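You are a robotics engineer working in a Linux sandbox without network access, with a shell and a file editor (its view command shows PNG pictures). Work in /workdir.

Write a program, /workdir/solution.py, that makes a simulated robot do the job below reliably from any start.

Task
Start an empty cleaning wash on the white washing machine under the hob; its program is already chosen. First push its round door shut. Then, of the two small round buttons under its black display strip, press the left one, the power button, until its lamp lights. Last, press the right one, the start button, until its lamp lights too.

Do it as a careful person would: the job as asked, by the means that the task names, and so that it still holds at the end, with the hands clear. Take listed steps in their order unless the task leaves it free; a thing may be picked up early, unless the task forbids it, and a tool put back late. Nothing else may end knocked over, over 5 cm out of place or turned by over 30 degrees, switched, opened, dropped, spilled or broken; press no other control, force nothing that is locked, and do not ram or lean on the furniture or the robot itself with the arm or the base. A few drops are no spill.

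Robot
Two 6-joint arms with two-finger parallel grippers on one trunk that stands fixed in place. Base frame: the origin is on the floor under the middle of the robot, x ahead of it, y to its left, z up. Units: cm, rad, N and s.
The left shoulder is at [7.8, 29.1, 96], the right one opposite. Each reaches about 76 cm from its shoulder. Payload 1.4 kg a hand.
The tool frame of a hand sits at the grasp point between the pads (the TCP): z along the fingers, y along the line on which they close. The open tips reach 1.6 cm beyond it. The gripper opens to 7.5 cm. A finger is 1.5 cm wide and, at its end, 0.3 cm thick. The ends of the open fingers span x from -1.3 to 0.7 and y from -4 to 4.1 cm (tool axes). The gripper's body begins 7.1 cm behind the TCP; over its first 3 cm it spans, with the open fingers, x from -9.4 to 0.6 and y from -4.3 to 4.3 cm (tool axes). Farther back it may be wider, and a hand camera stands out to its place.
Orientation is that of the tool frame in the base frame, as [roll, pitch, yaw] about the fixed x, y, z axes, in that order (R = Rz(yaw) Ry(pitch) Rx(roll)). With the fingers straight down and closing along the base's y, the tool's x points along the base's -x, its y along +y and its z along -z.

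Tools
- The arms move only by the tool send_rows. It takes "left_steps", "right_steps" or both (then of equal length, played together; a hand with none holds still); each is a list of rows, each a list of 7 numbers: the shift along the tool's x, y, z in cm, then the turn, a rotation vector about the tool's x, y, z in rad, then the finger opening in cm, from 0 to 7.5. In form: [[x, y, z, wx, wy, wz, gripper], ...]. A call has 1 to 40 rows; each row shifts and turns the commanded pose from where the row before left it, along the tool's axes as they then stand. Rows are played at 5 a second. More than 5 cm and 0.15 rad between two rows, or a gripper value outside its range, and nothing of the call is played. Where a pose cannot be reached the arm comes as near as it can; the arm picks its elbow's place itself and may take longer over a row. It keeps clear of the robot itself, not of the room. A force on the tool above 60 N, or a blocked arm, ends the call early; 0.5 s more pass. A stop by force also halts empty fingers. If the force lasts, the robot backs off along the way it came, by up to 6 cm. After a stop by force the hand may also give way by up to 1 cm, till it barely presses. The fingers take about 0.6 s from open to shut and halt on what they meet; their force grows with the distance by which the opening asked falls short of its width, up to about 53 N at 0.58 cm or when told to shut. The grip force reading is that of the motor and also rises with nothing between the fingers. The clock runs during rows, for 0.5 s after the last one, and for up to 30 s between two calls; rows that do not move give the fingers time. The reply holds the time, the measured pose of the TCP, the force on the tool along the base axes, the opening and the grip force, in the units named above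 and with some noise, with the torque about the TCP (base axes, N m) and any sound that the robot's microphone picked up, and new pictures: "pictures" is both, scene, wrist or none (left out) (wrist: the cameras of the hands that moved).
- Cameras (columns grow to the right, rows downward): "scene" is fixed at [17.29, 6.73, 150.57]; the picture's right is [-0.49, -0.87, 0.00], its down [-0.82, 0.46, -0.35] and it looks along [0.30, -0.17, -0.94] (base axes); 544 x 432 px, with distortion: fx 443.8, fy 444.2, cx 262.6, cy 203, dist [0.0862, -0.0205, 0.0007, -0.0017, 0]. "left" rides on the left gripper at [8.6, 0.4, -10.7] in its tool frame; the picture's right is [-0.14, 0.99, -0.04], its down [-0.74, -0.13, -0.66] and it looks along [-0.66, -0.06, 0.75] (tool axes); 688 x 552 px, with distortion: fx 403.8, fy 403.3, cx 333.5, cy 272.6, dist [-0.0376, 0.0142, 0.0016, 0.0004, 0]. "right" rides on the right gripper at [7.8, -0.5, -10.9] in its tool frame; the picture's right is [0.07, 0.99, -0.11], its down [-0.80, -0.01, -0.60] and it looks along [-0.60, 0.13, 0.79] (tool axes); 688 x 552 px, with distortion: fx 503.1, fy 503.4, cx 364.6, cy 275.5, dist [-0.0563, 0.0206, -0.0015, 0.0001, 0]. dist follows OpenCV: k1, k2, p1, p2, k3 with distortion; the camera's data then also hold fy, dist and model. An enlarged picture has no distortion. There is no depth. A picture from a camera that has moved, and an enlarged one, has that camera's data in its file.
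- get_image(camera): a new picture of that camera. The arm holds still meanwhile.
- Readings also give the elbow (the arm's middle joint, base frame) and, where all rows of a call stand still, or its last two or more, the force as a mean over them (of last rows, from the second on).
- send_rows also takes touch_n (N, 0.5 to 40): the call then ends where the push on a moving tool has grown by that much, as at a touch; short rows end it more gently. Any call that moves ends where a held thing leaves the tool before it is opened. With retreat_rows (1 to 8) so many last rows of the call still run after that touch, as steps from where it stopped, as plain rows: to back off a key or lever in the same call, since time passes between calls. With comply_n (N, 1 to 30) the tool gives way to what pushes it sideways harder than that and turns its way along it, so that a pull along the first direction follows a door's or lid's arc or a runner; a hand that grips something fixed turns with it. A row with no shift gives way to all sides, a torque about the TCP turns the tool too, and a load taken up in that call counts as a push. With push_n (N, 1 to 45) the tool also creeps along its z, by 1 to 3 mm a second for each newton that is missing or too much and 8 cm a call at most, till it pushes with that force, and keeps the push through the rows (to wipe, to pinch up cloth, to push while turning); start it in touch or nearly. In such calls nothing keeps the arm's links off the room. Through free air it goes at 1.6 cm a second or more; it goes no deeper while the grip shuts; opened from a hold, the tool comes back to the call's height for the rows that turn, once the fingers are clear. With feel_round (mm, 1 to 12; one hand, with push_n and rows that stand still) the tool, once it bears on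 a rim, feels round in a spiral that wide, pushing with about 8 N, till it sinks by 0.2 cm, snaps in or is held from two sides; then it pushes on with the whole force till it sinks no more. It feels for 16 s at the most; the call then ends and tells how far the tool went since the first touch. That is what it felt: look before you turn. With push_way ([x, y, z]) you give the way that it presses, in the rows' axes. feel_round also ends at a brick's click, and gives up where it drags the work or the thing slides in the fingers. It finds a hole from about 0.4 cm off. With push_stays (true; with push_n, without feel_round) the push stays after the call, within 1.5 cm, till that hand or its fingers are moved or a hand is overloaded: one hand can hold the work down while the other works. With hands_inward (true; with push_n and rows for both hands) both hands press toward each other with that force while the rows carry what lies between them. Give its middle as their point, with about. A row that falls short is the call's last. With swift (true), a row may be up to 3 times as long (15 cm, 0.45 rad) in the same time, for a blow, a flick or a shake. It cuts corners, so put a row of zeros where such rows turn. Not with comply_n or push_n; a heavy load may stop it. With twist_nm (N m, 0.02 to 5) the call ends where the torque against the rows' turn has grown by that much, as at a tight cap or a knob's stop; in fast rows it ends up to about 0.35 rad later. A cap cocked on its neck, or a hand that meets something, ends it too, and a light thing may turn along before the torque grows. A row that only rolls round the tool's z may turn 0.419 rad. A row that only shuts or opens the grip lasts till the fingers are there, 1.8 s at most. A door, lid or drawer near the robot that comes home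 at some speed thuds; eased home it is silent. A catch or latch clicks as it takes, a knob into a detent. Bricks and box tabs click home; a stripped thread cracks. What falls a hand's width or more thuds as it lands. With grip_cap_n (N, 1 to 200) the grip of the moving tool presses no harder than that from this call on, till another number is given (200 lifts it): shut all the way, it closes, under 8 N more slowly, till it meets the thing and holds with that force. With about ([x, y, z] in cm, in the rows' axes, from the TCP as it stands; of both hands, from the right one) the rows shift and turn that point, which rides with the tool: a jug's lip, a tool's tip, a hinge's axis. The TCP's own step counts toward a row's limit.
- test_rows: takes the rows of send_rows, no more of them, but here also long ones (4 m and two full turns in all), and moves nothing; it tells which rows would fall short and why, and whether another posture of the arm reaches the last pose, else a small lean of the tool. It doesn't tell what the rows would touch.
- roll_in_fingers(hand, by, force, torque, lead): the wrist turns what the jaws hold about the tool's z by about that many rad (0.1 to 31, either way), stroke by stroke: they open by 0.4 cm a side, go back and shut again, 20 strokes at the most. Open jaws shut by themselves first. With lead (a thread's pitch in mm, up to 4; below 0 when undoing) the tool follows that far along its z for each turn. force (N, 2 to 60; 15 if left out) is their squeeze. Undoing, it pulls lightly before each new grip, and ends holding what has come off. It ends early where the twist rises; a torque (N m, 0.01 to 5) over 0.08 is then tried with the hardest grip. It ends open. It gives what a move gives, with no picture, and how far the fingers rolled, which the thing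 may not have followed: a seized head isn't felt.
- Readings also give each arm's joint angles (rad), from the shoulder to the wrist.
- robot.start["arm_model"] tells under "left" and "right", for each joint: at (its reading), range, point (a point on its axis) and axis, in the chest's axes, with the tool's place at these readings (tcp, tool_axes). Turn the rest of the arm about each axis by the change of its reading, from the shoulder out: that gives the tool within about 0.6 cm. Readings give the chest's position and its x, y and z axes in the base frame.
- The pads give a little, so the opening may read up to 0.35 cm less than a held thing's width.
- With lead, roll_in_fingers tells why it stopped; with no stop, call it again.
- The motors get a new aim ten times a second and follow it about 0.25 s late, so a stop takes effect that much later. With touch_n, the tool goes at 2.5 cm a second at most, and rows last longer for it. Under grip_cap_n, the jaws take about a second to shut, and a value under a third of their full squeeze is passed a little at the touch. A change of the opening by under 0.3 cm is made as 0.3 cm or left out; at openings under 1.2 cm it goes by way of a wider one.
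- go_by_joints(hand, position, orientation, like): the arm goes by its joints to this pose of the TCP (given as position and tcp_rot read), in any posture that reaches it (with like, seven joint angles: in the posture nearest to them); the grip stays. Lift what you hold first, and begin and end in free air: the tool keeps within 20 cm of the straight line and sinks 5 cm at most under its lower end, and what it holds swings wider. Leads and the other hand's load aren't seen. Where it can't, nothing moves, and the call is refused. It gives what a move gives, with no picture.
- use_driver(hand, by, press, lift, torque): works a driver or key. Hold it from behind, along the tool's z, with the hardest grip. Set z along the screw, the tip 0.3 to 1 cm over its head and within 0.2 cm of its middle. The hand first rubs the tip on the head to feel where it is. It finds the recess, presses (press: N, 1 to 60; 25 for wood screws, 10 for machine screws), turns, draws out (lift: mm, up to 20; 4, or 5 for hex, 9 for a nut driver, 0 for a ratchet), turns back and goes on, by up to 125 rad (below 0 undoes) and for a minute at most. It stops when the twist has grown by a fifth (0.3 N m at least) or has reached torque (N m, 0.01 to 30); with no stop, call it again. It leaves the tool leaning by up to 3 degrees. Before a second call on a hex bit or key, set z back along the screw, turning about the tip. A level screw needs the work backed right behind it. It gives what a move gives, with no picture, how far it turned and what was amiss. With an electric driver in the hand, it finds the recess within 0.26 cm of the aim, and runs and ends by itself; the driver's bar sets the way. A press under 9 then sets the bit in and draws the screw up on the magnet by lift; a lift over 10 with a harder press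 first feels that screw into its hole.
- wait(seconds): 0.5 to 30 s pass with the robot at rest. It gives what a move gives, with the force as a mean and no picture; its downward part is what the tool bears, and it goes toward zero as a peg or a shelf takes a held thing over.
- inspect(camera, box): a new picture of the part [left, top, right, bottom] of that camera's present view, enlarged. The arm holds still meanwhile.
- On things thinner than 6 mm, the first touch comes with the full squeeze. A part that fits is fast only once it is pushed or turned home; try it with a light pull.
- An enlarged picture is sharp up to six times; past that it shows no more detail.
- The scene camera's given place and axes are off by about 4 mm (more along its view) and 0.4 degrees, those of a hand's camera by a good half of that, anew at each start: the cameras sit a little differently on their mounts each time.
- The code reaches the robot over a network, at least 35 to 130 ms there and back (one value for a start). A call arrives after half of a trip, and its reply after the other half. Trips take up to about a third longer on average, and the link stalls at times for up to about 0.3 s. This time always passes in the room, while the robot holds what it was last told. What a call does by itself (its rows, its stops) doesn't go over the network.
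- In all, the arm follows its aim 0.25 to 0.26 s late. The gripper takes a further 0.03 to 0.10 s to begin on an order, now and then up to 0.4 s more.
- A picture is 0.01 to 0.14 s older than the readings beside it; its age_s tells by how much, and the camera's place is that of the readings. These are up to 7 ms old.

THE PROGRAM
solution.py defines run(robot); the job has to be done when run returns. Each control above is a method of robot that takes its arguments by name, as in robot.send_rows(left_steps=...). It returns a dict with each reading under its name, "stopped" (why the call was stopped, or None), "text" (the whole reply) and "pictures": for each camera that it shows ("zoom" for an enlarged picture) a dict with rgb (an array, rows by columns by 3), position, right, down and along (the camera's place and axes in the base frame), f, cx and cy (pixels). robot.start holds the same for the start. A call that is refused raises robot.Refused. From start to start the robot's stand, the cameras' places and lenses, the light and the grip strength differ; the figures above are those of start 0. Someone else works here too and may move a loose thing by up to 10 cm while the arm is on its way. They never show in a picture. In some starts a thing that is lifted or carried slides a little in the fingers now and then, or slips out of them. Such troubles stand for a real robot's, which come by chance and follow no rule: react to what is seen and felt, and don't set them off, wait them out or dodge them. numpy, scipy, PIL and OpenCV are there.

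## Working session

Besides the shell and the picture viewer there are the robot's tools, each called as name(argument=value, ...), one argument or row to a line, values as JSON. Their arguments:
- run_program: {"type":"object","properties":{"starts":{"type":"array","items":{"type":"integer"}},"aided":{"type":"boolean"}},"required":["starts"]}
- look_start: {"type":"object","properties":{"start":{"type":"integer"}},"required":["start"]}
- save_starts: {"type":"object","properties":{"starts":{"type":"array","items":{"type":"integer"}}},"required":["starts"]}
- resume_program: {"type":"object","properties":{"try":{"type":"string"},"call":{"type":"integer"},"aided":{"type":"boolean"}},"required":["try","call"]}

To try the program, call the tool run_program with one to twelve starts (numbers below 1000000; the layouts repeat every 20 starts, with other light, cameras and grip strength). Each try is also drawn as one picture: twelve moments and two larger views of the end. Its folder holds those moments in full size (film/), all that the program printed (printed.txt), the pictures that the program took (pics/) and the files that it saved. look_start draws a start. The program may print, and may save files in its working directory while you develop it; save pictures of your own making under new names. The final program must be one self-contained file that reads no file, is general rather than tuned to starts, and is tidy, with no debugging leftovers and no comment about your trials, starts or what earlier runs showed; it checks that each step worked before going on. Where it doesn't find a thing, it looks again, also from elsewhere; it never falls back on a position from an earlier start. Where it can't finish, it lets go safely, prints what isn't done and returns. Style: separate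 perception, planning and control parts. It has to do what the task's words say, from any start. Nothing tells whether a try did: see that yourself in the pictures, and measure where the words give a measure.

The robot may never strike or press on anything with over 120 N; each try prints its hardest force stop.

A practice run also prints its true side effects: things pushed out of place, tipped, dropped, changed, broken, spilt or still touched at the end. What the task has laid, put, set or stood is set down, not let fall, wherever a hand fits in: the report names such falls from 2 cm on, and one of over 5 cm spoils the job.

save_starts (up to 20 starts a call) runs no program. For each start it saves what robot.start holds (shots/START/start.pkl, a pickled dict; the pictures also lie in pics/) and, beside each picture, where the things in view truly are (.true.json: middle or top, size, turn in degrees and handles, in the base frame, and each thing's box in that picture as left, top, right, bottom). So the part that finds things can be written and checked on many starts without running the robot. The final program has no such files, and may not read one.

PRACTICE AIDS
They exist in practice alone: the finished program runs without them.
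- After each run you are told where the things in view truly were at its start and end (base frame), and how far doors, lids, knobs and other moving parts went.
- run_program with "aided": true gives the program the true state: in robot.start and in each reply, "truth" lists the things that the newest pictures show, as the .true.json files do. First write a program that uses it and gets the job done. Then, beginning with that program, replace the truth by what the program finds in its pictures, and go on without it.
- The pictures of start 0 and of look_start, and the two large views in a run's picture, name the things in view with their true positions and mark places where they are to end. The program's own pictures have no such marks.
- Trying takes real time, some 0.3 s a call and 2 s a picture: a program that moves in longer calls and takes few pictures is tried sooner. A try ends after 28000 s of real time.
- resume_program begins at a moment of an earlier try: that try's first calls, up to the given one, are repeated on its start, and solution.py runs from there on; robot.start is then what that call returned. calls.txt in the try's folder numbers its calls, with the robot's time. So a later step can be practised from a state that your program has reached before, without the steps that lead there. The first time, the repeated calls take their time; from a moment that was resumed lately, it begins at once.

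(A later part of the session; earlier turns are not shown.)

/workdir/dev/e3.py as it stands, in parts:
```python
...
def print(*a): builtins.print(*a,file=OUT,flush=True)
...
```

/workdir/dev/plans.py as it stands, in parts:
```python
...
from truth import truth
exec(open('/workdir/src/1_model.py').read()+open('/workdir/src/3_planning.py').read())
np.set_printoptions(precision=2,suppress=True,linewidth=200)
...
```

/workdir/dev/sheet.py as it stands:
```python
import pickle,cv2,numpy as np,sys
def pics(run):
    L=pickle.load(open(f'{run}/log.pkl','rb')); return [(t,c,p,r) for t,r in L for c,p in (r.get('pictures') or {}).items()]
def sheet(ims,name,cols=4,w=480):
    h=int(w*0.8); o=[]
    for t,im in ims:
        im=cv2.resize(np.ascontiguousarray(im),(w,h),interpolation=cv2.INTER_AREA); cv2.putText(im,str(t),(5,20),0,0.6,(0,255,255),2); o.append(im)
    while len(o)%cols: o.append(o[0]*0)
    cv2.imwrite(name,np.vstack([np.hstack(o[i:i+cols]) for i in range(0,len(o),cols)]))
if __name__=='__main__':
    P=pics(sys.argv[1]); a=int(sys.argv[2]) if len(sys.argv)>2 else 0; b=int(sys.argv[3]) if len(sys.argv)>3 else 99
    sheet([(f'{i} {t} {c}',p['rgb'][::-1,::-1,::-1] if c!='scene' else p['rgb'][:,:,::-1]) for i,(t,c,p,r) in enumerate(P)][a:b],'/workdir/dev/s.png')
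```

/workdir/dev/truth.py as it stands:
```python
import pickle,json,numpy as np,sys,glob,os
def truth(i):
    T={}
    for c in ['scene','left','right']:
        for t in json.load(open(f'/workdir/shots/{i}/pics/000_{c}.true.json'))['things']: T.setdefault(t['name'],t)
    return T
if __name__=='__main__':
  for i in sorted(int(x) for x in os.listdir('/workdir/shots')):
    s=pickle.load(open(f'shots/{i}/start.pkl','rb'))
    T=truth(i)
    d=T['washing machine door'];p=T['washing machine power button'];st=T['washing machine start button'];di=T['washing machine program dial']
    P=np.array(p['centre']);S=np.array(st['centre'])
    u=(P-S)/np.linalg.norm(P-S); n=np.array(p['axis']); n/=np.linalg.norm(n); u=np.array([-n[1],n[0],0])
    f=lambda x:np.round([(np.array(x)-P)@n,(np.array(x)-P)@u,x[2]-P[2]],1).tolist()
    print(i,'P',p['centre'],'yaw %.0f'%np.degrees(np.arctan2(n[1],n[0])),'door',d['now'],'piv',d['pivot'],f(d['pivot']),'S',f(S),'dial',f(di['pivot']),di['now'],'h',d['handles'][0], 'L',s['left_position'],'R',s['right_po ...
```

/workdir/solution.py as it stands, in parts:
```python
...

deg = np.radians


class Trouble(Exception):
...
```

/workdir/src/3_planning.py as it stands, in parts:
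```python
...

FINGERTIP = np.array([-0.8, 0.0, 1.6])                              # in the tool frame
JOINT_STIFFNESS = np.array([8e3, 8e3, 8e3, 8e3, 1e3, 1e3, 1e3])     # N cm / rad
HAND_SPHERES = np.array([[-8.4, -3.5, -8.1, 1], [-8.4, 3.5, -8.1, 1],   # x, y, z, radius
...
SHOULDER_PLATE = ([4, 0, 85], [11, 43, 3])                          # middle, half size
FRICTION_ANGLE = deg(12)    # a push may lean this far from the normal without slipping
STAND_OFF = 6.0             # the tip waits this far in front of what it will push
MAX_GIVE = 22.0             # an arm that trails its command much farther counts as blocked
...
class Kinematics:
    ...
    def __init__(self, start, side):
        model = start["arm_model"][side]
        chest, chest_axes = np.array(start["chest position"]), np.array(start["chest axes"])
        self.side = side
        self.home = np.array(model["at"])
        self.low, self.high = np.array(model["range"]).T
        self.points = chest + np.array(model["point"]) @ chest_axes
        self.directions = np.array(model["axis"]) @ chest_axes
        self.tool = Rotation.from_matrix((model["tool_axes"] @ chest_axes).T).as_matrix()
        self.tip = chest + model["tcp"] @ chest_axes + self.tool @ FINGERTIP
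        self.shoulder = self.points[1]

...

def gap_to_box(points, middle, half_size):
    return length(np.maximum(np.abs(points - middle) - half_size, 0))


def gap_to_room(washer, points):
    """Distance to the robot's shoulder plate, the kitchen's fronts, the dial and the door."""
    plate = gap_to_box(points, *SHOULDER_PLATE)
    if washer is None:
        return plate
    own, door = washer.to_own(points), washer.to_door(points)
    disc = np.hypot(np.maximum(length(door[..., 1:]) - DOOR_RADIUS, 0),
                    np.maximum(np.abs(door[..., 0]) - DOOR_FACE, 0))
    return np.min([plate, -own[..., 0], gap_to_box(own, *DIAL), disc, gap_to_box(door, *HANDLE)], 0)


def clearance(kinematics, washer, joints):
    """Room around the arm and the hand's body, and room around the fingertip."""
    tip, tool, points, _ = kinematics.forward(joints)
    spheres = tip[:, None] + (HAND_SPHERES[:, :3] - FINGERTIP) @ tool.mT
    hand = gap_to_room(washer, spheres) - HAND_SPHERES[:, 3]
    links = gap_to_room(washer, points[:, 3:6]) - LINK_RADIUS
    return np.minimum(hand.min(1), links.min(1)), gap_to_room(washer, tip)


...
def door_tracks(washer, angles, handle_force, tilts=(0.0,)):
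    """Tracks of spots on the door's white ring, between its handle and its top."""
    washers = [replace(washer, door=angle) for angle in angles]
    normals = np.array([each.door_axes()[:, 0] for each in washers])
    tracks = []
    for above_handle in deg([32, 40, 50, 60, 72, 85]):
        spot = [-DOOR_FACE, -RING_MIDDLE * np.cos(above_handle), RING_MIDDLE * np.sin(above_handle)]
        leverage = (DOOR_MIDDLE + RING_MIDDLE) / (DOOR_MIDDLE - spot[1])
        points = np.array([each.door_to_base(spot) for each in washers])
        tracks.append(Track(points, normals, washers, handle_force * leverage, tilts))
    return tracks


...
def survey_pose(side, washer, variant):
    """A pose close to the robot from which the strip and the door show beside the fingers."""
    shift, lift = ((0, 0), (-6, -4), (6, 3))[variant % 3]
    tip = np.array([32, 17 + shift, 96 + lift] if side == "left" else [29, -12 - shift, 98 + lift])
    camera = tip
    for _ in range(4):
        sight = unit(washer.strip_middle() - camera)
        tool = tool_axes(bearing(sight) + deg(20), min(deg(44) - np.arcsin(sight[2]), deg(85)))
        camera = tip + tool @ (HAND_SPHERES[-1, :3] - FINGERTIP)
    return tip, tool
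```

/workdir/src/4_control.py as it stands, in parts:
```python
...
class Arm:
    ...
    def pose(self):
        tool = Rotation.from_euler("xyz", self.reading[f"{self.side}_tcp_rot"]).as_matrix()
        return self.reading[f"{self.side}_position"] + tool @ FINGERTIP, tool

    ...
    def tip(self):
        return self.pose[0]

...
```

View /workdir/dev/s.png

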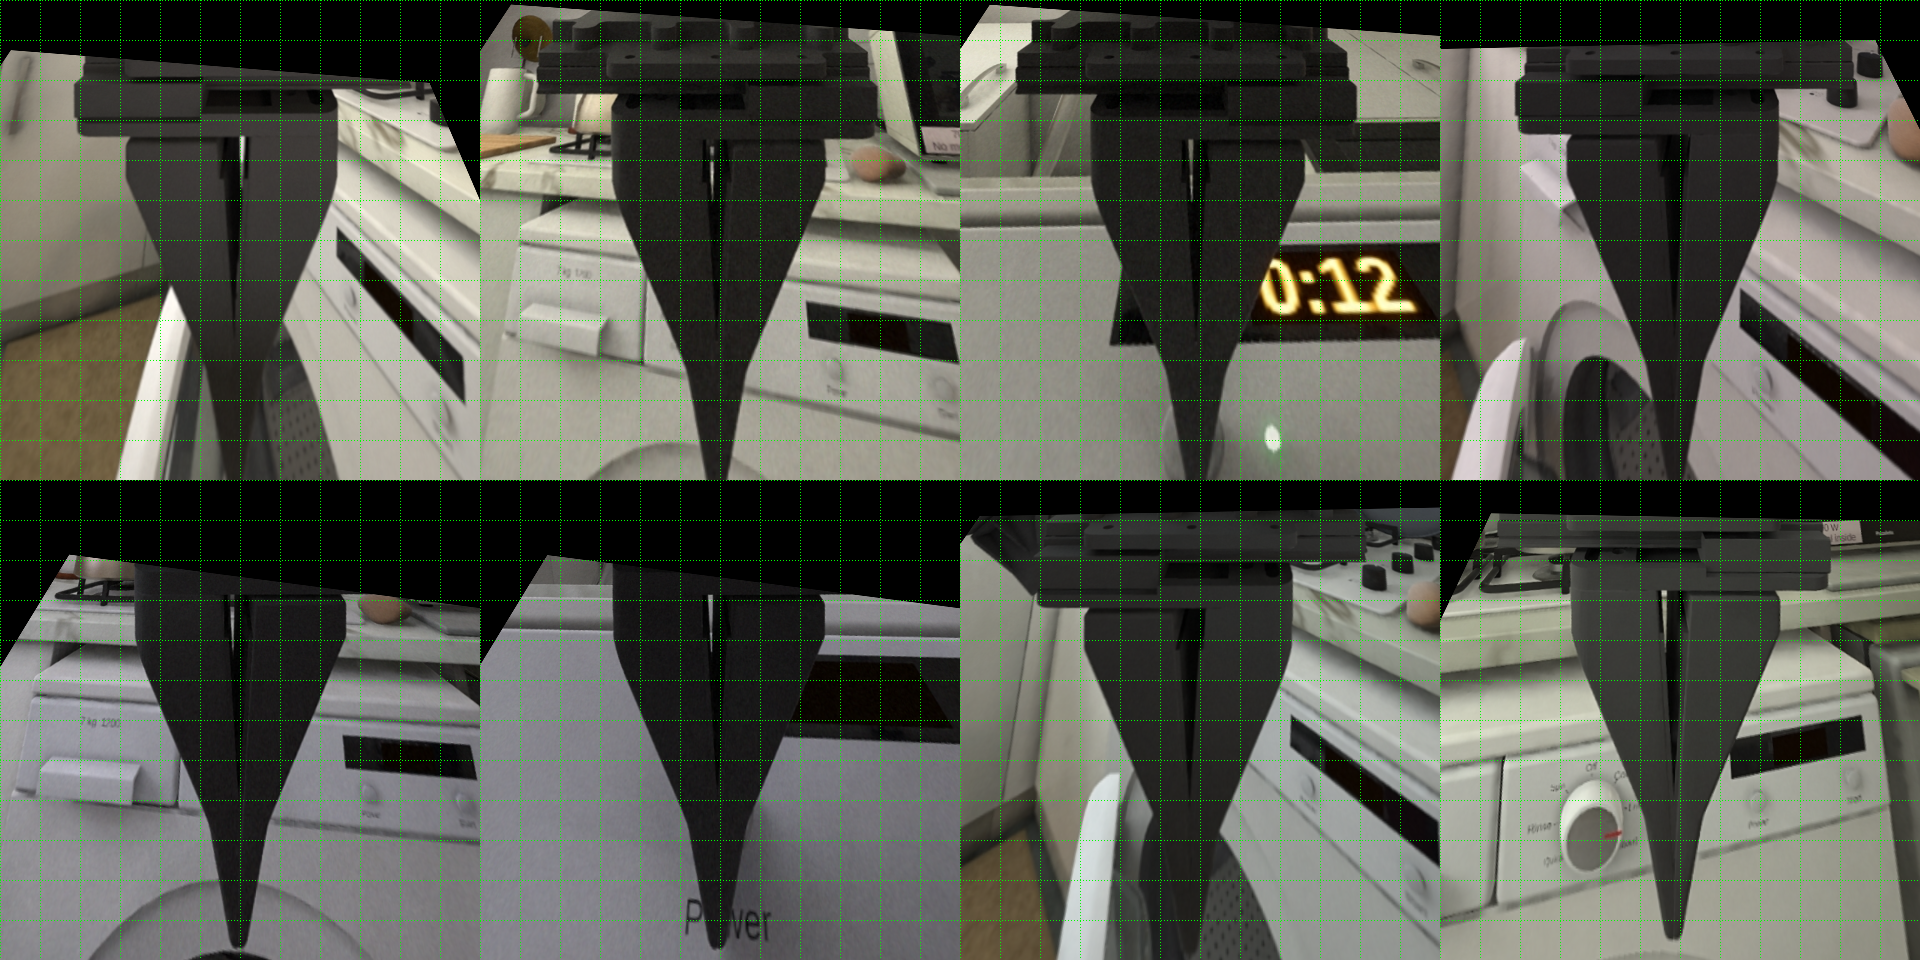

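```bash
cd /workdir && cat > src/1_model.py <<'E'
"""Start a wash: push the washing machine's door shut, then press Power, then Start.

Perception fits a drawing of the machine's front to the edges in the pictures.
Planning picks the arm and the slant of the hand with which the soft joints can push.
Control moves an arm and presses with it. The job, at the end, checks step by step.
Units are cm, rad and N.
"""
from dataclasses import dataclass, replace
from itertools import product

import cv2
import numpy as np
from scipy.ndimage import map_coordinates
from scipy.optimize import least_squares
from scipy.spatial.transform import Rotation

deg = np.radians


class Trouble(Exception):
    """A step of the job could not be done."""


def rotation(vector):
    return Rotation.from_rotvec(vector).as_matrix()


def rotation_vector(matrix):
    return Rotation.from_matrix(matrix).as_rotvec()


def length(vector):
    return np.linalg.norm(vector, axis=-1)


def unit(vector):
    return vector / np.maximum(length(vector), 1e-9)[..., None]


def dot(first, second):
    return np.sum(first * second, axis=-1)


def across(vector, direction):
    """The part of a vector at right angles to a unit direction."""
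    return vector - dot(vector, direction)[..., None] * direction


def bearing(vector):
    return np.arctan2(vector[..., 1], vector[..., 0])


def gap_to_box(points, middle, half_size):
    return length(np.maximum(np.abs(points - middle) - half_size, 0))


# ======================================================================================
# The appliance
# ======================================================================================
# Its own axes: x into the machine, y to the left, z up, from the foot of the power button.

STRIP = (2.5, -12.5, 5.1, 2.0)                  # display strip: left, right, top, bottom
DIGITS = (-2.0, -8.0, 4.8, 2.3)
LABEL = (4.0, -10.0, -54.5, -59.5)
LAMP = (-1.4, -2.6, 0.6, -0.6)                  # the power lamp lies within this box
BUTTONS = {"power": 0.0, "start": -10.5}
BUTTON_HEIGHT = 0.45
DIAL = ([-1.5, 15.5, 1.6], [1.5, 2.7, 2.7])     # middle, half size
HINGE = np.array([-1.3, 38.6, -31.85])
DOOR_MIDDLE = 23.1                              # from the hinge
DOOR_RADIUS = 23.0
DOOR_FACE = 3.0                                 # face of the white ring, from the hinge's plane
HANDLE = ([-5.0, -21.3, 0.0], [2.5, 1.2, 6.0])  # middle, half size, in the door's axes
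RING_MIDDLE = 19.0                              # radius at which the ring is pushed
CATCH_ANGLE = deg(2.5)                          # the door meets its catch here


@dataclass(frozen=True)
class Washer:
    """Where the machine stands in the base frame, and how far its door is open."""
    origin: np.ndarray
    yaw: float
    door: float = 0.0
    scale: float = 1.0

    @classmethod
    def from_numbers(cls, numbers):
        return cls(numbers[:3], *numbers[3:])

    @property
    def numbers(self):
        return np.r_[self.origin, self.yaw, self.door, self.scale]

    @property
    def axes(self):
        return rotation([0, 0, self.yaw])

    @property
    def door_axes(self):
        return rotation([0, 0, self.yaw - self.door])

    @property
    def strip_middle(self):
        return self.to_base([0, np.mean(STRIP[:2]), np.mean(STRIP[2:])])

    def to_base(self, points):
        return self.origin + self.scale * np.asarray(points) @ self.axes.T

    def to_own(self, points):
        return (points - self.origin) @ self.axes / self.scale

    def door_to_base(self, points):
        """Door points are given from the door's middle, in the axes of the shut door."""
        from_hinge = np.asarray(points) - [0, DOOR_MIDDLE, 0]
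        return self.to_base(HINGE) + self.scale * from_hinge @ self.door_axes.T

    def to_door(self, points):
        from_hinge = (points - self.to_base(HINGE)) @ self.door_axes / self.scale
        return from_hinge + [0, DOOR_MIDDLE, 0]

    def gap_to_door(self, points):
        own = self.to_door(points)
        disc = np.hypot(np.maximum(length(own[..., 1:]) - DOOR_RADIUS, 0),
                        np.maximum(np.abs(own[..., 0]) - DOOR_FACE, 0))
        return np.minimum(disc, gap_to_box(own, *HANDLE))


E
cat > src/2_perception.py <<'E'
# ======================================================================================
# Perception
# ======================================================================================
# A camera's error is the shift and the turn that lead from its reported to its true pose.
# For a hand's camera they are taken at the fingertip, so the shift is also that of the tip.

HAND_ERROR = np.r_[[0.8] * 3, deg([3.0] * 3)]       # standard deviations
SCENE_ERROR = np.r_[[0.5] * 3, deg([0.5] * 3)]
GRIPPER_OUTLINE = [(0.7, 3.8), (1.25, 0), (3.15, -4.3), (3.15, -5.2), (4.9, -5.2), (4.9, -12)]


def corners(box, depth=0.0):
    """A box's corners, anticlockwise from the top left as seen from the front."""
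    left, right, top, bottom = box
    return np.array([[depth, left, top], [depth, left, bottom],
                     [depth, right, bottom], [depth, right, top]])


def line(start, end, count):
    points = np.linspace(start, end, count + 2)[1:-1]
    return np.stack([points, points + 0.1 * unit(np.subtract(end, start))], 1)


def rectangle(box, depth, counts):
    ends = corners(box, depth)
    return np.vstack([line(ends[i], ends[(i + 1) % 4], counts[i % 2]) for i in range(4)])


def circle(middle, radius, count):
    angles = np.linspace(0, 2 * np.pi, count, endpoint=False)[:, None] + [0, 0.01]
    return middle + radius * np.stack([0 * angles, -np.cos(angles), np.sin(angles)], -1)


class Drawing:
    """The front's edges as short strokes with the darker side on their left."""

    def __init__(self):
        parts = [  # name, how sharply it is defined (cm), strokes
            ("strip", 0.03, rectangle(STRIP, 0.0, (7, 24))),
            ("label", 0.15, rectangle(LABEL, 0.5, (3, 8))),
            ("side", 0.5, line([0.5, -14.5, 5], [0.5, -14.5, -60], 22)),
            ("drum", 0.3, circle([1.5, 15.5, -31.85], 16.5, 48)),
            ("ring", 0.3, circle([-2.5, 0, 0], 16.5, 72)),
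            ("seam", 0.25, line([0.3, 45, -3.4], [0.3, -14, -3.4], 40)),
            ("seam", 0.25, line([0.3, 45, 6.4], [0.3, -14, 6.4], 30)),
            ("seam", 0.15, line([0.3, 23.5, 6], [0.3, 23.5, -3], 8))]
        self.strokes = np.vstack([strokes for _, _, strokes in parts])
        self.names = np.array([name for name, _, strokes in parts for _ in strokes])
        self.softness = np.array([soft for _, soft, strokes in parts for _ in strokes])

    def placed(self, washer):
        on_door = (self.names == "ring")[:, None, None]
        return np.where(on_door, washer.door_to_base(self.strokes), washer.to_base(self.strokes))


DRAWING = Drawing()


def sample(image, pixels, order=1):
    return map_coordinates(image, [pixels[..., 1], pixels[..., 0]], order=order)


class View:
    """An undistorted picture with its camera's reported pose and estimated error."""

    def __init__(self, picture, hand_pose=None):
        self.lens = np.array([[picture["f"], 0, picture["cx"]],
                              [0, picture.get("fy", picture["f"]), picture["cy"]], [0, 0, 1]])
        distortion = np.array(picture.get("dist", np.zeros(5)), float)
        self.rgb = cv2.undistort(np.float32(picture["rgb"]), self.lens, distortion)
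        self.shade = np.log(cv2.GaussianBlur(self.rgb[..., 1:].mean(2), (0, 0), 0.8) + 10)
        self.clear = cv2.undistort(np.ones(self.shade.shape, np.uint8), self.lens, distortion)
        self.position = np.array(picture["position"], float)
        axes = np.transpose([picture[name] for name in ("right", "down", "along")])
        self.axes = Rotation.from_matrix(axes).as_matrix()
        self.pivot, self.spread = self.position, SCENE_ERROR
        self.error = self.expected_error = np.zeros(6)
        if hand_pose:
            self.pivot, self.spread = hand_pose[0], HAND_ERROR
            self._mask_gripper(*hand_pose)
        self.clear = cv2.erode(self.clear, np.ones((7, 7)), borderValue=0)

    def _mask_gripper(self, tip, tool):
        half = np.array([[0, y, z] for y, z in GRIPPER_OUTLINE])
        outline = tip + (np.vstack([half, half[::-1] * [1, -1, 1]]) - FINGERTIP) @ tool.T
        cv2.fillPoly(self.clear, [np.int32(self.project(outline))], 0)

    @property
    def eye(self):
        return self.pivot + self.error[:3] + rotation(self.error[3:]) @ (self.position - self.pivot)

    def project(self, points, error=None):
        """Pixels of the points; with a stack of errors, one set of pixels for each."""
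        error = self.error if error is None else error
        flat = points.reshape(-1, 3) - self.pivot - error[..., None, :3]
        rays = (flat @ rotation(error[..., 3:]) + self.pivot - self.position) @ self.axes @ self.lens.T
        pixels = rays[..., :2] / np.maximum(rays[..., 2:], 1e-3)
        return pixels.reshape(*error.shape[:-1], *points.shape[:-1], 2)

    def project_strokes(self, strokes, error=None):
        """Pixels of the strokes, and the directions toward their brighter side."""
        ends = self.project(strokes, error)
        along = unit(ends[..., 1, :] - ends[..., 0, :])
        return ends[..., 0, :], along[..., ::-1] * [-1, 1]

    def rays(self, pixels):
        return unit(np.c_[pixels, np.ones(len(pixels))] @ np.linalg.inv(self.lens).T @ self.axes.T)

    def shows(self, pixels):
        return sample(self.clear, pixels, order=0) > 0

    def patch(self, washer, box):
        """The colours of a box on the panel, seen square on; None if any of it is hidden."""
        left, right, top, bottom = box
        y, z = np.meshgrid(np.arange(left, right, -0.05), np.arange(top, bottom, -0.05))
        pixels = self.project(washer.to_base(np.dstack([0 * y, y, z])))
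        if not self.shows(pixels).all():
            return None
        return cv2.remap(self.rgb, np.float32(pixels), None, cv2.INTER_LINEAR)


def in_sight(view, washer):
    """Which strokes face the camera and aren't hidden by the door."""
    points = DRAWING.placed(washer)[:, 0]
    sight_lines = np.linspace(points, view.eye, 40)
    before_door = unit(washer.to_door(view.eye))[0] < -0.2
    return np.where(DRAWING.names == "ring", before_door, washer.gap_to_door(sight_lines).min(0) > 0.3)


@dataclass
class Matches:
    """For the strokes that a view shows: the edge found near each, if there is one."""
    strokes: np.ndarray
    pixels: np.ndarray
    normals: np.ndarray
    tolerances: np.ndarray
    found: np.ndarray


def match_edges(view, washer, reach):
    """Search across each stroke, so many pixels beyond its tolerance, for its edge or seam."""
    strokes = DRAWING.placed(washer)
    pixels, normals = view.project_strokes(strokes)
    shown = np.flatnonzero(in_sight(view, washer) & view.shows(pixels))
    pixels, normals = pixels[shown], normals[shown]
    pixels_per_cm = view.lens[0, 0] / length(strokes[shown, 0] - view.eye)
    tolerances = np.hypot(0.6, DRAWING.softness[shown] * pixels_per_cm)

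    offsets = np.arange(-30, 30, 0.25)
    probes = pixels[:, None] + offsets[:, None] * normals[:, None]

    def light(shift):
        return np.exp(sample(view.shade, probes + shift * normals[:, None]))

    step, groove = light(1) - light(-1), np.minimum(light(2.5), light(-2.5)) - light(0)
    strength = np.where((DRAWING.names[shown] == "seam")[:, None], 2 * groove, step)
    strength *= view.shows(probes) & (np.abs(offsets) < reach + 1.5 * tolerances[:, None])
    best = np.arange(len(shown)), strength.argmax(1)
    return Matches(shown, probes[best], normals, tolerances, strength[best] > 0.08 * light(0)[best])


def support(view, washer, name, at_least):
    """The share of a part's strokes that lie on edges; 0 if fewer than so many are in view."""
    matches = match_edges(view, washer, reach=0.5)
    found = matches.found[DRAWING.names[matches.strokes] == name]
    return found.mean() if len(found) >= at_least else 0.0


def fit(views, washer, freedom, reaches=(8, 6, 4, 2, 2)):
    """Adjust the machine and the cameras' errors until the drawing lies on the edges.

    The freedom is how uncertain each of the machine's numbers is beforehand.
    """
    expected = np.concatenate([washer.numbers] + [view.expected_error for view in views])
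    spread = np.concatenate([np.maximum(freedom, 1e-4)] + [view.spread for view in views])
    state = np.concatenate([washer.numbers] + [view.error for view in views])

    def misfit(numbers, all_matches):
        own, *errors = numbers.reshape(-1, 6)
        points = DRAWING.placed(Washer.from_numbers(own))[:, 0]
        return np.concatenate([
            dot(view.project(points[m.strokes], error) - m.pixels, m.normals) * m.found / m.tolerances
            for view, error, m in zip(views, errors, all_matches)])

    for reach in reaches:
        matches = [match_edges(view, washer, reach) for view in views]
        residuals = misfit(state, matches)
        slopes = np.array([misfit(state + nudge, matches) - residuals
                           for nudge in 1e-3 * np.diag(spread)]) / 1e-3
        step = np.zeros(len(state))
        for outlier in np.geomspace(reach, 1.0, 8):
            weighted = slopes / (1 + ((residuals + step @ slopes) / outlier) ** 2) ** 2
            step = np.linalg.solve(weighted @ slopes.T + np.eye(len(state)),
                                   (expected - state) / spread - weighted @ residuals)
        state = state + step * spread
        washer = Washer.from_numbers(state[:6])
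        for view, error in zip(views, state[6:].reshape(-1, 6)):
            view.error = error
    return washer


def edge_field(view, blur):
    """Directions toward the brighter side of strong edges, smeared over so many pixels."""
    slope = np.dstack(np.gradient(view.shade)[::-1]) * view.clear[..., None]
    slope /= np.maximum(length(slope), 0.1)[..., None]
    return cv2.GaussianBlur(slope, (0, 0), blur)


def agreement(field, pixels, normals):
    return np.sum(sample(field[..., 0], pixels, 0) * normals[..., 0]
                  + sample(field[..., 1], pixels, 0) * normals[..., 1], -1)


def align(view, washer):
    """Search widely for the camera's error that lays the drawing roughly over the picture."""
    strokes = DRAWING.placed(washer)[in_sight(view, washer) & (DRAWING.names != "seam")][::2]
    random = np.random.default_rng(0)
    errors = np.zeros((3000, 6))
    for blur, jitter in ((10, 1.3), (7, 0.35), (4, 0.18), (2.5, 0.08)):
        errors = errors + jitter * random.standard_normal(errors.shape)
        drawn = view.project_strokes(strokes, view.expected_error + errors * view.spread)
        best_first = np.argsort(-agreement(edge_field(view, blur), *drawn))
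        errors = np.repeat(errors[best_first[:30]], 40, axis=0)
    view.error = view.expected_error + errors[0] * view.spread


def search_door(views, washer):
    """The machine with the door at the angle at which its ring agrees best with the views."""
    fields = [edge_field(view, 3) for view in views]

    def score(candidate):
        strokes, ring = DRAWING.placed(candidate), DRAWING.names == "ring"
        return sum(agreement(field, *view.project_strokes(strokes[ring & in_sight(view, candidate)]))
                   for view, field in zip(views, fields))

    return max((replace(washer, door=angle) for angle in deg(np.arange(0, 90, 1.0))), key=score)


def dark_quadrangles(view):
    """Corners of the dark four-sided patches in a picture."""
    found = []
    white = np.percentile(view.shade[view.clear > 0], 80)
    for darker in (0.6, 0.4, 0.9, 1.2):
        dark = np.uint8(view.shade < white - darker)
        for contour in cv2.findContours(dark, cv2.RETR_LIST, cv2.CHAIN_APPROX_SIMPLE)[0]:
            hull = cv2.convexHull(contour)
            if cv2.contourArea(contour) < 120 or len(hull) < 4 or not view.shows(hull).all():
                continue
            quadrangle = cv2.approxPolyN(np.float32(hull), 4).reshape(4, 2)
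            is_new = all(length(quadrangle.mean(0) - other.mean(0)) > 3 for other in found)
            if is_new and cv2.contourArea(contour) > 0.85 * cv2.contourArea(quadrangle):
                found.append(quadrangle)
    return found


def washer_from_strip(view, quadrangle):
    """Place the machine, and turn the camera a little, so that the strip has these corners."""
    rays = view.rays(quadrangle)
    sight = unit(rays.mean(0))
    left_to_right = np.argsort(np.cross(rays, sight)[:, 2])
    left, right = (sorted(pair, key=lambda i: rays[i, 2]) for pair in left_to_right.reshape(2, 2))
    order = left[::-1] + right
    distance = (STRIP[0] - STRIP[1]) / length(rays[left[0]] - rays[right[0]])

    def unpack(numbers):
        return Washer(numbers[:3], numbers[3]), np.r_[0, 0, 0, numbers[4:]]

    def misfit(numbers):
        washer, error = unpack(numbers)
        pixels = view.project(washer.to_base(corners(STRIP)), error)
        return np.r_[(pixels - quadrangle[order]).ravel(), error / view.spread]

    guess = np.r_[view.position + distance * sight, bearing(sight), 0, 0, 0]
    washer, view.error = unpack(least_squares(misfit, guess, max_nfev=30).x)
    return washer


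def find_washer(view):
    """Look for the black strip with the panel's seams around it; None if it isn't there."""
    best = (0.5, None, view.error)
    for quadrangle in dark_quadrangles(view):
        washer = fit([view], washer_from_strip(view, quadrangle), [5, 5, 5, deg(10), 0, 0])
        if support(view, washer, "strip", 50) > 0.85 and length(washer.origin - view.eye) < 130:
            candidate = (support(view, washer, "seam", 15), washer, view.error)
            best = max(best, candidate, key=lambda each: each[0])
    _, washer, view.error = best
    return washer


E
sed -i 's/door_axes()/door_axes/g; s/strip_middle()/strip_middle/' src/3_planning.py
python3 - <<'E'
s=open('/workdir/src/3_planning.py').read()
a=s.index('def gap_to_box'); b=s.index('def clearance')
s=s[:a]+'''def gap_to_room(washer, points):
    """Distance to the robot's shoulder plate, the kitchen's fronts, the dial and the door."""
    plate = gap_to_box(points, *SHOULDER_PLATE)
    if washer is None:
        return plate
    own = washer.to_own(points)
    return np.min([plate, -own[..., 0], gap_to_box(own, *DIAL), washer.gap_to_door(points)], 0)


'''+s[b:]
s=s.replace("FINGERTIP = np.array([-0.8, 0.0, 1.6])                              # in the tool frame\n","")
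s=s.replace("STAND_OFF = 6.0 ","AJAR_ANGLE = deg(5)         # the door is swung this far, and then latched with a fresh aim\nSTAND_OFF = 6.0 ")
open('/workdir/src/3_planning.py','w').write(s)
s=open('/workdir/src/1_model.py').read()
s=s.replace("deg = np.radians\n","deg = np.radians\nFINGERTIP = np.array([-0.8, 0.0, 1.6])      # the corner of the shut fingers that pushes (tool axes)\n")
open('/workdir/src/1_model.py','w').write(s)
E
cat > dev/pv.py <<'E'
import sys,pickle,time,glob; sys.path.insert(0,'/workdir/dev')
from truth import truth
from sheet import sheet
exec(''.join(open('/workdir/src/'+f).read() for f in ('1_model.py','2_perception.py','3_planning.py')))
np.set_printoptions(precision=2,suppress=True,linewidth=200)
def true_washer(T):
    P=np.array(T['washing machine power button']['centre']);piv=np.array(T['washing machine door']['pivot']);S=np.array(T['washing machine start button']['centre'])
    yaw=bearing(piv-S)-np.arctan2(49.1,-1.05)
    return Washer(P+rotation([0,0,yaw])[:,0]*0.25,yaw,deg(T['washing machine door']['now']))
def hand(x,c):
    if c=='scene': return None
    R=Rotation.from_euler('xyz',x[c+'_tcp_rot']).as_matrix(); return np.array(x[c+'_position'])+R@FINGERTIP,R
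def load(run):
    L=pickle.load(open(f'{run}/log.pkl','rb')); out=[]; W=None
    for t,x in L:
        if 'left_position' in x: last=x
        T={q['name']:q for q in x.get('truth',[])}
        if W is None and T:
            try: W=true_washer(T)
            except KeyError: W=true_washer(truth(int(run.split('start')[1])))
        if 'washing machine door' in T: W=replace(W,door=deg(T['washing machine door']['now']))
        for c,p in x.get('pictures',{}).items(): out.append((t,c,p,hand(last,c),W))
    return out
def draw(v,W,reach=0.5,k=2):
    im=cv2.resize(np.clip(v.rgb[:,:,::-1]*(0.6+0.6*v.clear[...,None]),0,255).astype(np.uint8),None,fx=k,fy=k)
    if W is not None:
        m=match_edges(v,W,reach); px=v.project(DRAWING.placed(W)[m.strokes,0])
        for p,q,f in zip(px,m.pixels,m.found):
            cv2.circle(im,tuple(np.int32((p+.5)*k)),3,(0,255,0) if f else (0,0,255),-1)
    return im[::-1,::-1] if v.spread is not SCENE_ERROR else im
def werr(W,T): return 'd',T.to_own(W.origin),'yaw %.1f door %.1f/%.1f sc %.3f'%(np.degrees(W.yaw-T.yaw),np.degrees(W.door),np.degrees(T.door),W.scale)
def verr(v): return np.r_[v.error[:3],np.degrees(v.error[3:])]
E
cat > dev/t1.py <<'E'
from pv import *
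ims=[]
for run in ('runs/009_start0','runs/009_start18','runs/009_start2'):
    for i,(t,c,p,h,T) in enumerate(load(run)):
        if i>6: break
        v=View(p,h); t0=time.time(); n=len(dark_quadrangles(v)); W=find_washer(v)
        print(run,i,t,c,n,'%.1fs'%(time.time()-t0),*( (*werr(W,T),verr(v),support(v,W,'seam',1)) if W else ()))
        if i>=3: ims.append((f'{i} {t}',draw(v,W)))
sheet(ims,'dev/s.png')
E
PYTHONPATH=dev python3 dev/t1.py
```

```text
Traceback (most recent call last):
  File "/workdir/dev/t1.py", line 1, in <module>
    from pv import *
  File "/workdir/dev/pv.py", line 3, in <module>
    from sheet import sheet
  File "/workdir/dev/sheet.py", line 1, in <module>
    import pickle,cv2,numpy as np,sys
ModuleNotFoundError: No module named 'cv2'
```

View /workdir/dev/s.png

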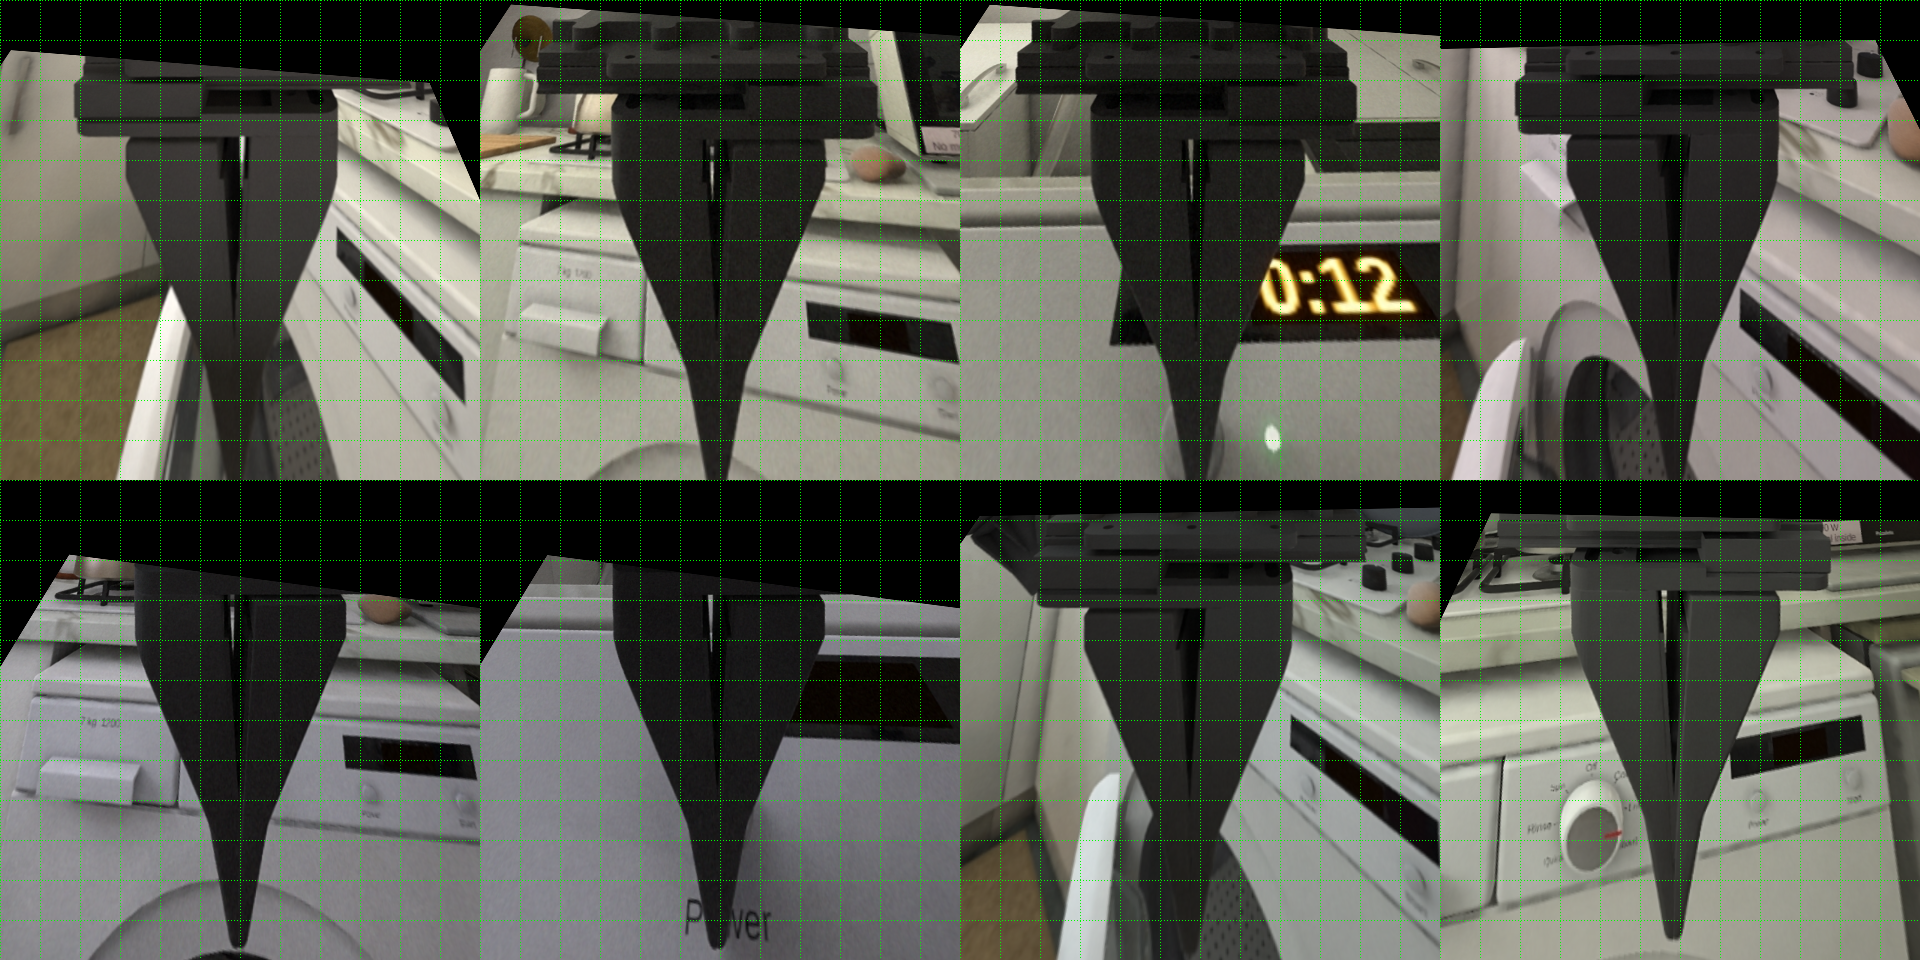

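```bash
cd /workdir && python3 dev/t1.py
```

```text
runs/009_start0 0 start scene 1 0.1s d [-0.36  0.2   0.58] yaw -1.0 door -0.0/30.0 sc 1.000 [ 0.   -0.01 -0.02  0.37 -0.25 -0.  ] 0.5454545454545454
runs/009_start0 1 start right 1 0.1s
runs/009_start0 2 start left 1 0.1s
runs/009_start0 3 search left 2 0.2s d [ 1.19 -0.17  0.74] yaw -1.0 door 0.0/30.0 sc 1.000 [-0.04  0.02 -0.06 -1.36 -3.64  0.16] 1.0
runs/009_start0 4 survey right 0 0.0s
runs/009_start0 5 survey left 4 0.4s d [-0.09  0.75 -2.28] yaw -4.4 door -0.0/30.0 sc 1.000 [-0.01 -0.01 -0.01  2.11 -1.43  0.15] 0.6458333333333334
runs/009_start0 6 survey scene 2 0.2s d [-0.37 -0.01  0.84] yaw -0.8 door -0.0/30.0 sc 1.000 [ 0.01 -0.01 -0.03  0.21 -0.25 -0.  ] 0.6103896103896104
runs/009_start18 0 start scene 3 0.3s
runs/009_start18 1 start right 1 0.1s
runs/009_start18 2 start left 0 0.0s
runs/009_start18 3 search left 2 0.2s d [ 0.18 -2.63  1.9 ] yaw -3.8 door -0.0/30.0 sc 1.000 [-0.01  0.02 -0.02 -2.42  1.57  0.04] 1.0
runs/009_start18 4 survey right 1 0.1s
runs/009_start18 5 survey left 2 0.2s d [-0.4  -2.72 -0.04] yaw -4.7 door -0.0/30.0 sc 1.000 [-0.01  0.01  0.03  1.01  1.01  0.12] 0.9090909090909091
runs/009_start18 6 survey scene 2 0.2s
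runs/009_start2 0 start scene 5 0.5s
runs/009_start2 1 start right 1 0.1s
runs/009_start2 2 start left 2 0.2s
runs/009_start2 3 search left 3 0.2s d [-0.12  0.94  1.78] yaw 2.6 door 0.0/30.0 sc 1.000 [ 0.01 -0.   -0.    1.6   0.13 -0.01] 0.9583333333333334
runs/009_start2 4 survey right 2 0.2s
runs/009_start2 5 survey left 1 0.1s
runs/009_start2 6 survey scene 2 0.2s d [0.86 0.27 0.18] yaw 0.5 door 0.0/30.0 sc 1.000 [-0.   -0.01 -0.01  0.75 -0.6  -0.01] 0.5384615384615384
```

View /workdir/dev/s.png

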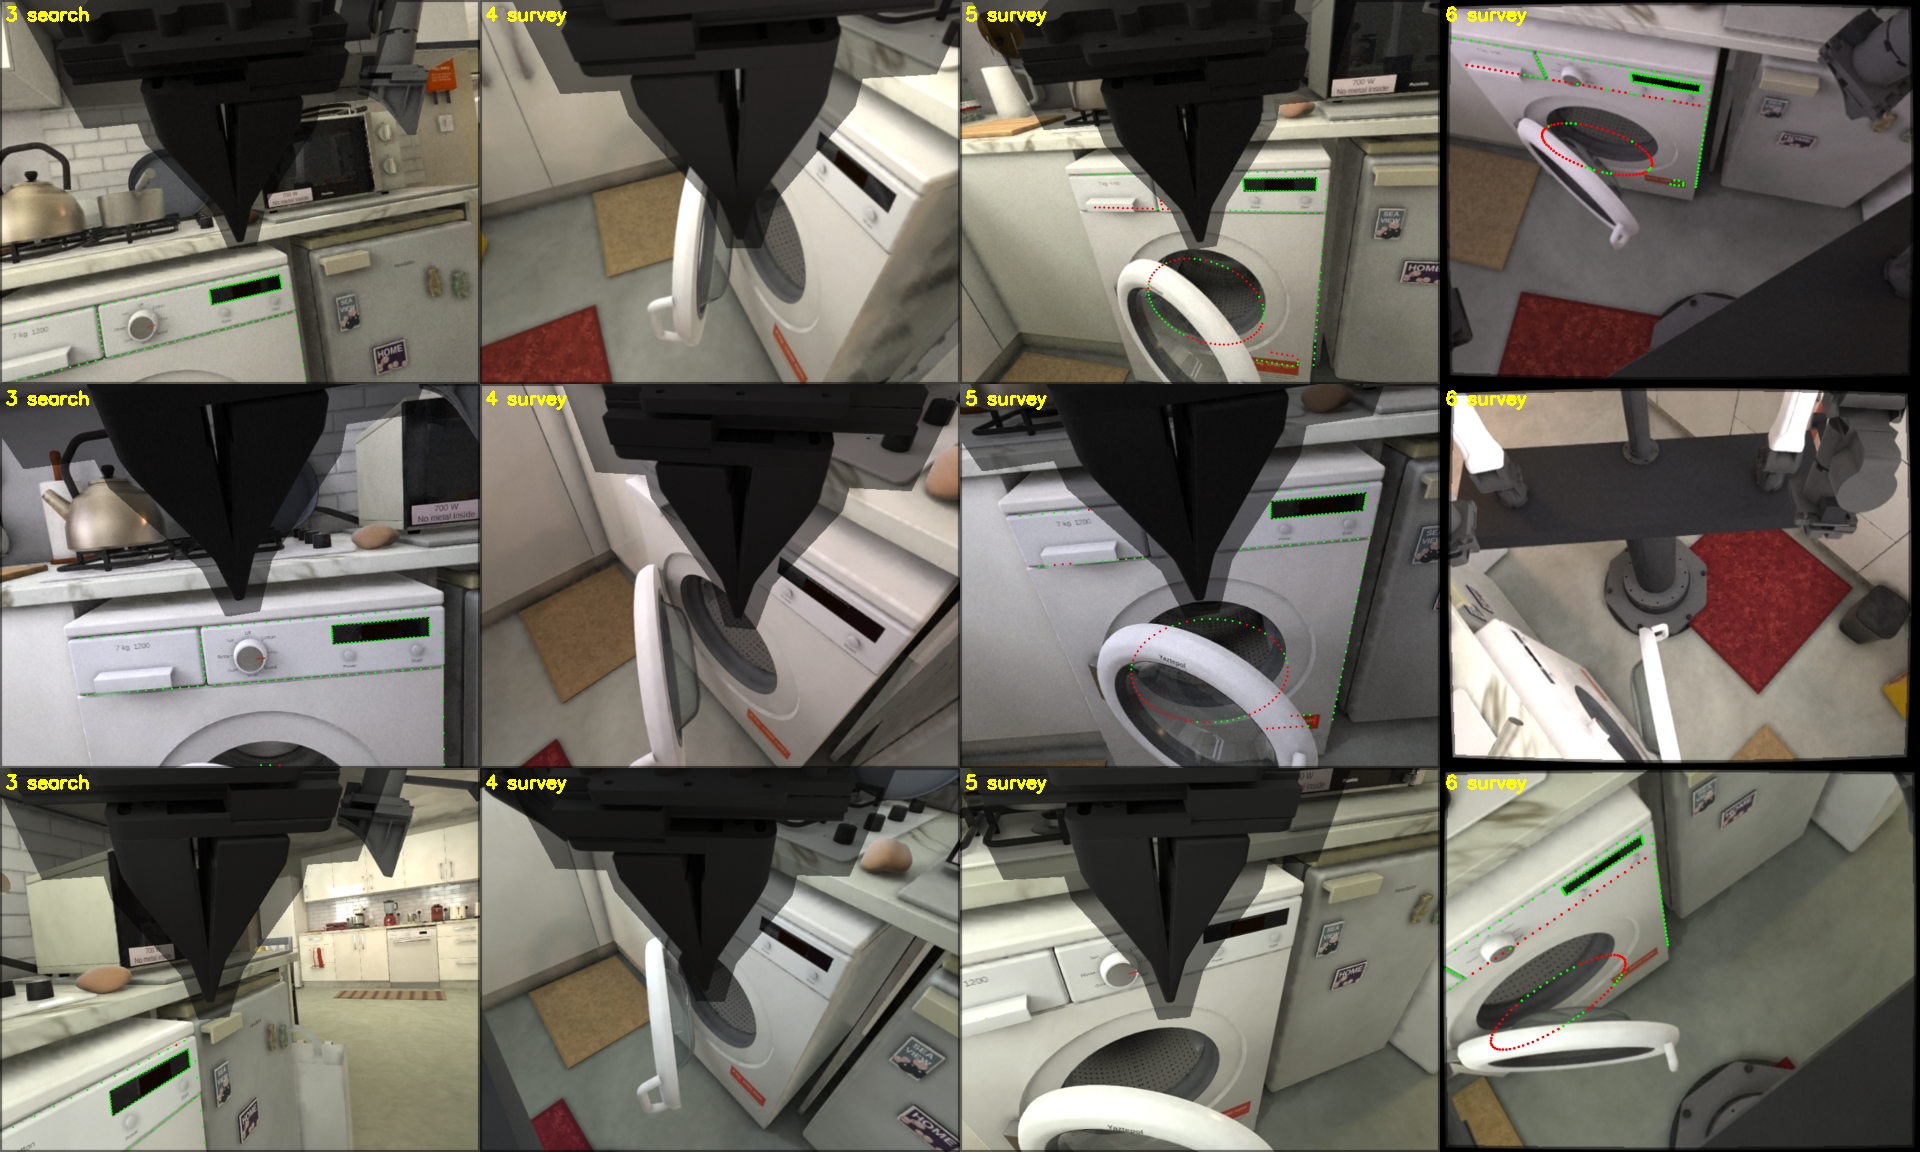

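```bash
cd /workdir && python3 - <<'E'
s=open('/workdir/src/2_perception.py').read()
s=s.replace("""        self.clear = cv2.undistort(np.ones(self.shade.shape, np.uint8), self.lens, distortion)
""","""        self.clear = cv2.undistort(np.ones(self.shade.shape, np.uint8), self.lens, distortion)
        self.clear = cv2.erode(self.clear, np.ones((7, 7)), borderValue=0)
""").replace("""            self._mask_gripper(*hand_pose)
        self.clear = cv2.erode(self.clear, np.ones((7, 7)), borderValue=0)
""","""            self._mask_gripper(*hand_pose)
""")
open('/workdir/src/2_perception.py','w').write(s)
E
cat > dev/t2.py <<'E'
from pv import *
ims=[]
DRAWING.softness[(DRAWING.names=='label')|(DRAWING.names=='side')]=3
for run,i in (('runs/009_start0',5),('runs/009_start0',6),('runs/009_start18',4),('runs/009_start2',4),('runs/009_start18',13),('runs/009_start0',13)):
    t,c,p,h,T=load(run)[i]
    v=View(p,h); t0=time.time(); align(v,T); t1=time.time(); W=fit([v],T,np.zeros(6)); print(run,i,verr(v),t1-t0,[round(support(v,W,n,1),2) for n in ('strip','seam','ring','drum')])
    y,z=np.meshgrid(np.arange(48,-18,-.1),np.arange(12,-78,-.1))
    px=v.project(W.to_base(np.dstack([0*y+.5,y,z]))); w=cv2.remap(v.rgb,np.float32(px),None,1)[:,:,::-1].astype(np.uint8).copy()
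    for g in range(30,660,50): w[::4,g]=(0,255,0) if g!=480 else (255,0,0)
    for g in range(20,900,50): w[g,::4]=(0,255,0) if g not in(120,620) else (255,0,0)
    ims.append(w)
cv2.imwrite('dev/s.png',np.vstack([np.hstack(ims[:3]),np.hstack(ims[3:])]))
E
python3 dev/t2.py
```

```text
runs/009_start0 5 [-0.27  0.27  0.56 -0.58 -2.02 -0.04] 0.16904520988464355 [np.float64(1.0), np.float64(0.98), np.float64(1.0), np.float64(0.71)]
runs/009_start0 6 [-0.13  0.06 -0.55 -0.25 -0.24  0.49] 0.09218335151672363 [np.float64(1.0), np.float64(0.61), 0.0, np.float64(1.0)]
runs/009_start18 4 [ 0.24 -1.19 -0.49 -1.17  2.12  2.46] 0.13653302192687988 [np.float64(1.0), np.float64(0.71), 0.0, np.float64(1.0)]
runs/009_start2 4 [ 0.29 -1.08 -0.28 -0.45 -3.28  1.11] 0.14102602005004883 [np.float64(1.0), np.float64(1.0), 0.0, np.float64(1.0)]
runs/009_start18 13 [-0.5   0.36 -0.72  0.12  0.88  4.36] 0.14890432357788086 [np.float64(1.0), np.float64(0.96), np.float64(0.89), 0.0]
runs/009_start0 13 [-0.39 -0.35  0.26 -0.32 -2.5   0.44] 0.14736723899841309 [np.float64(1.0), np.float64(1.0), np.float64(0.97), 0.0]
```

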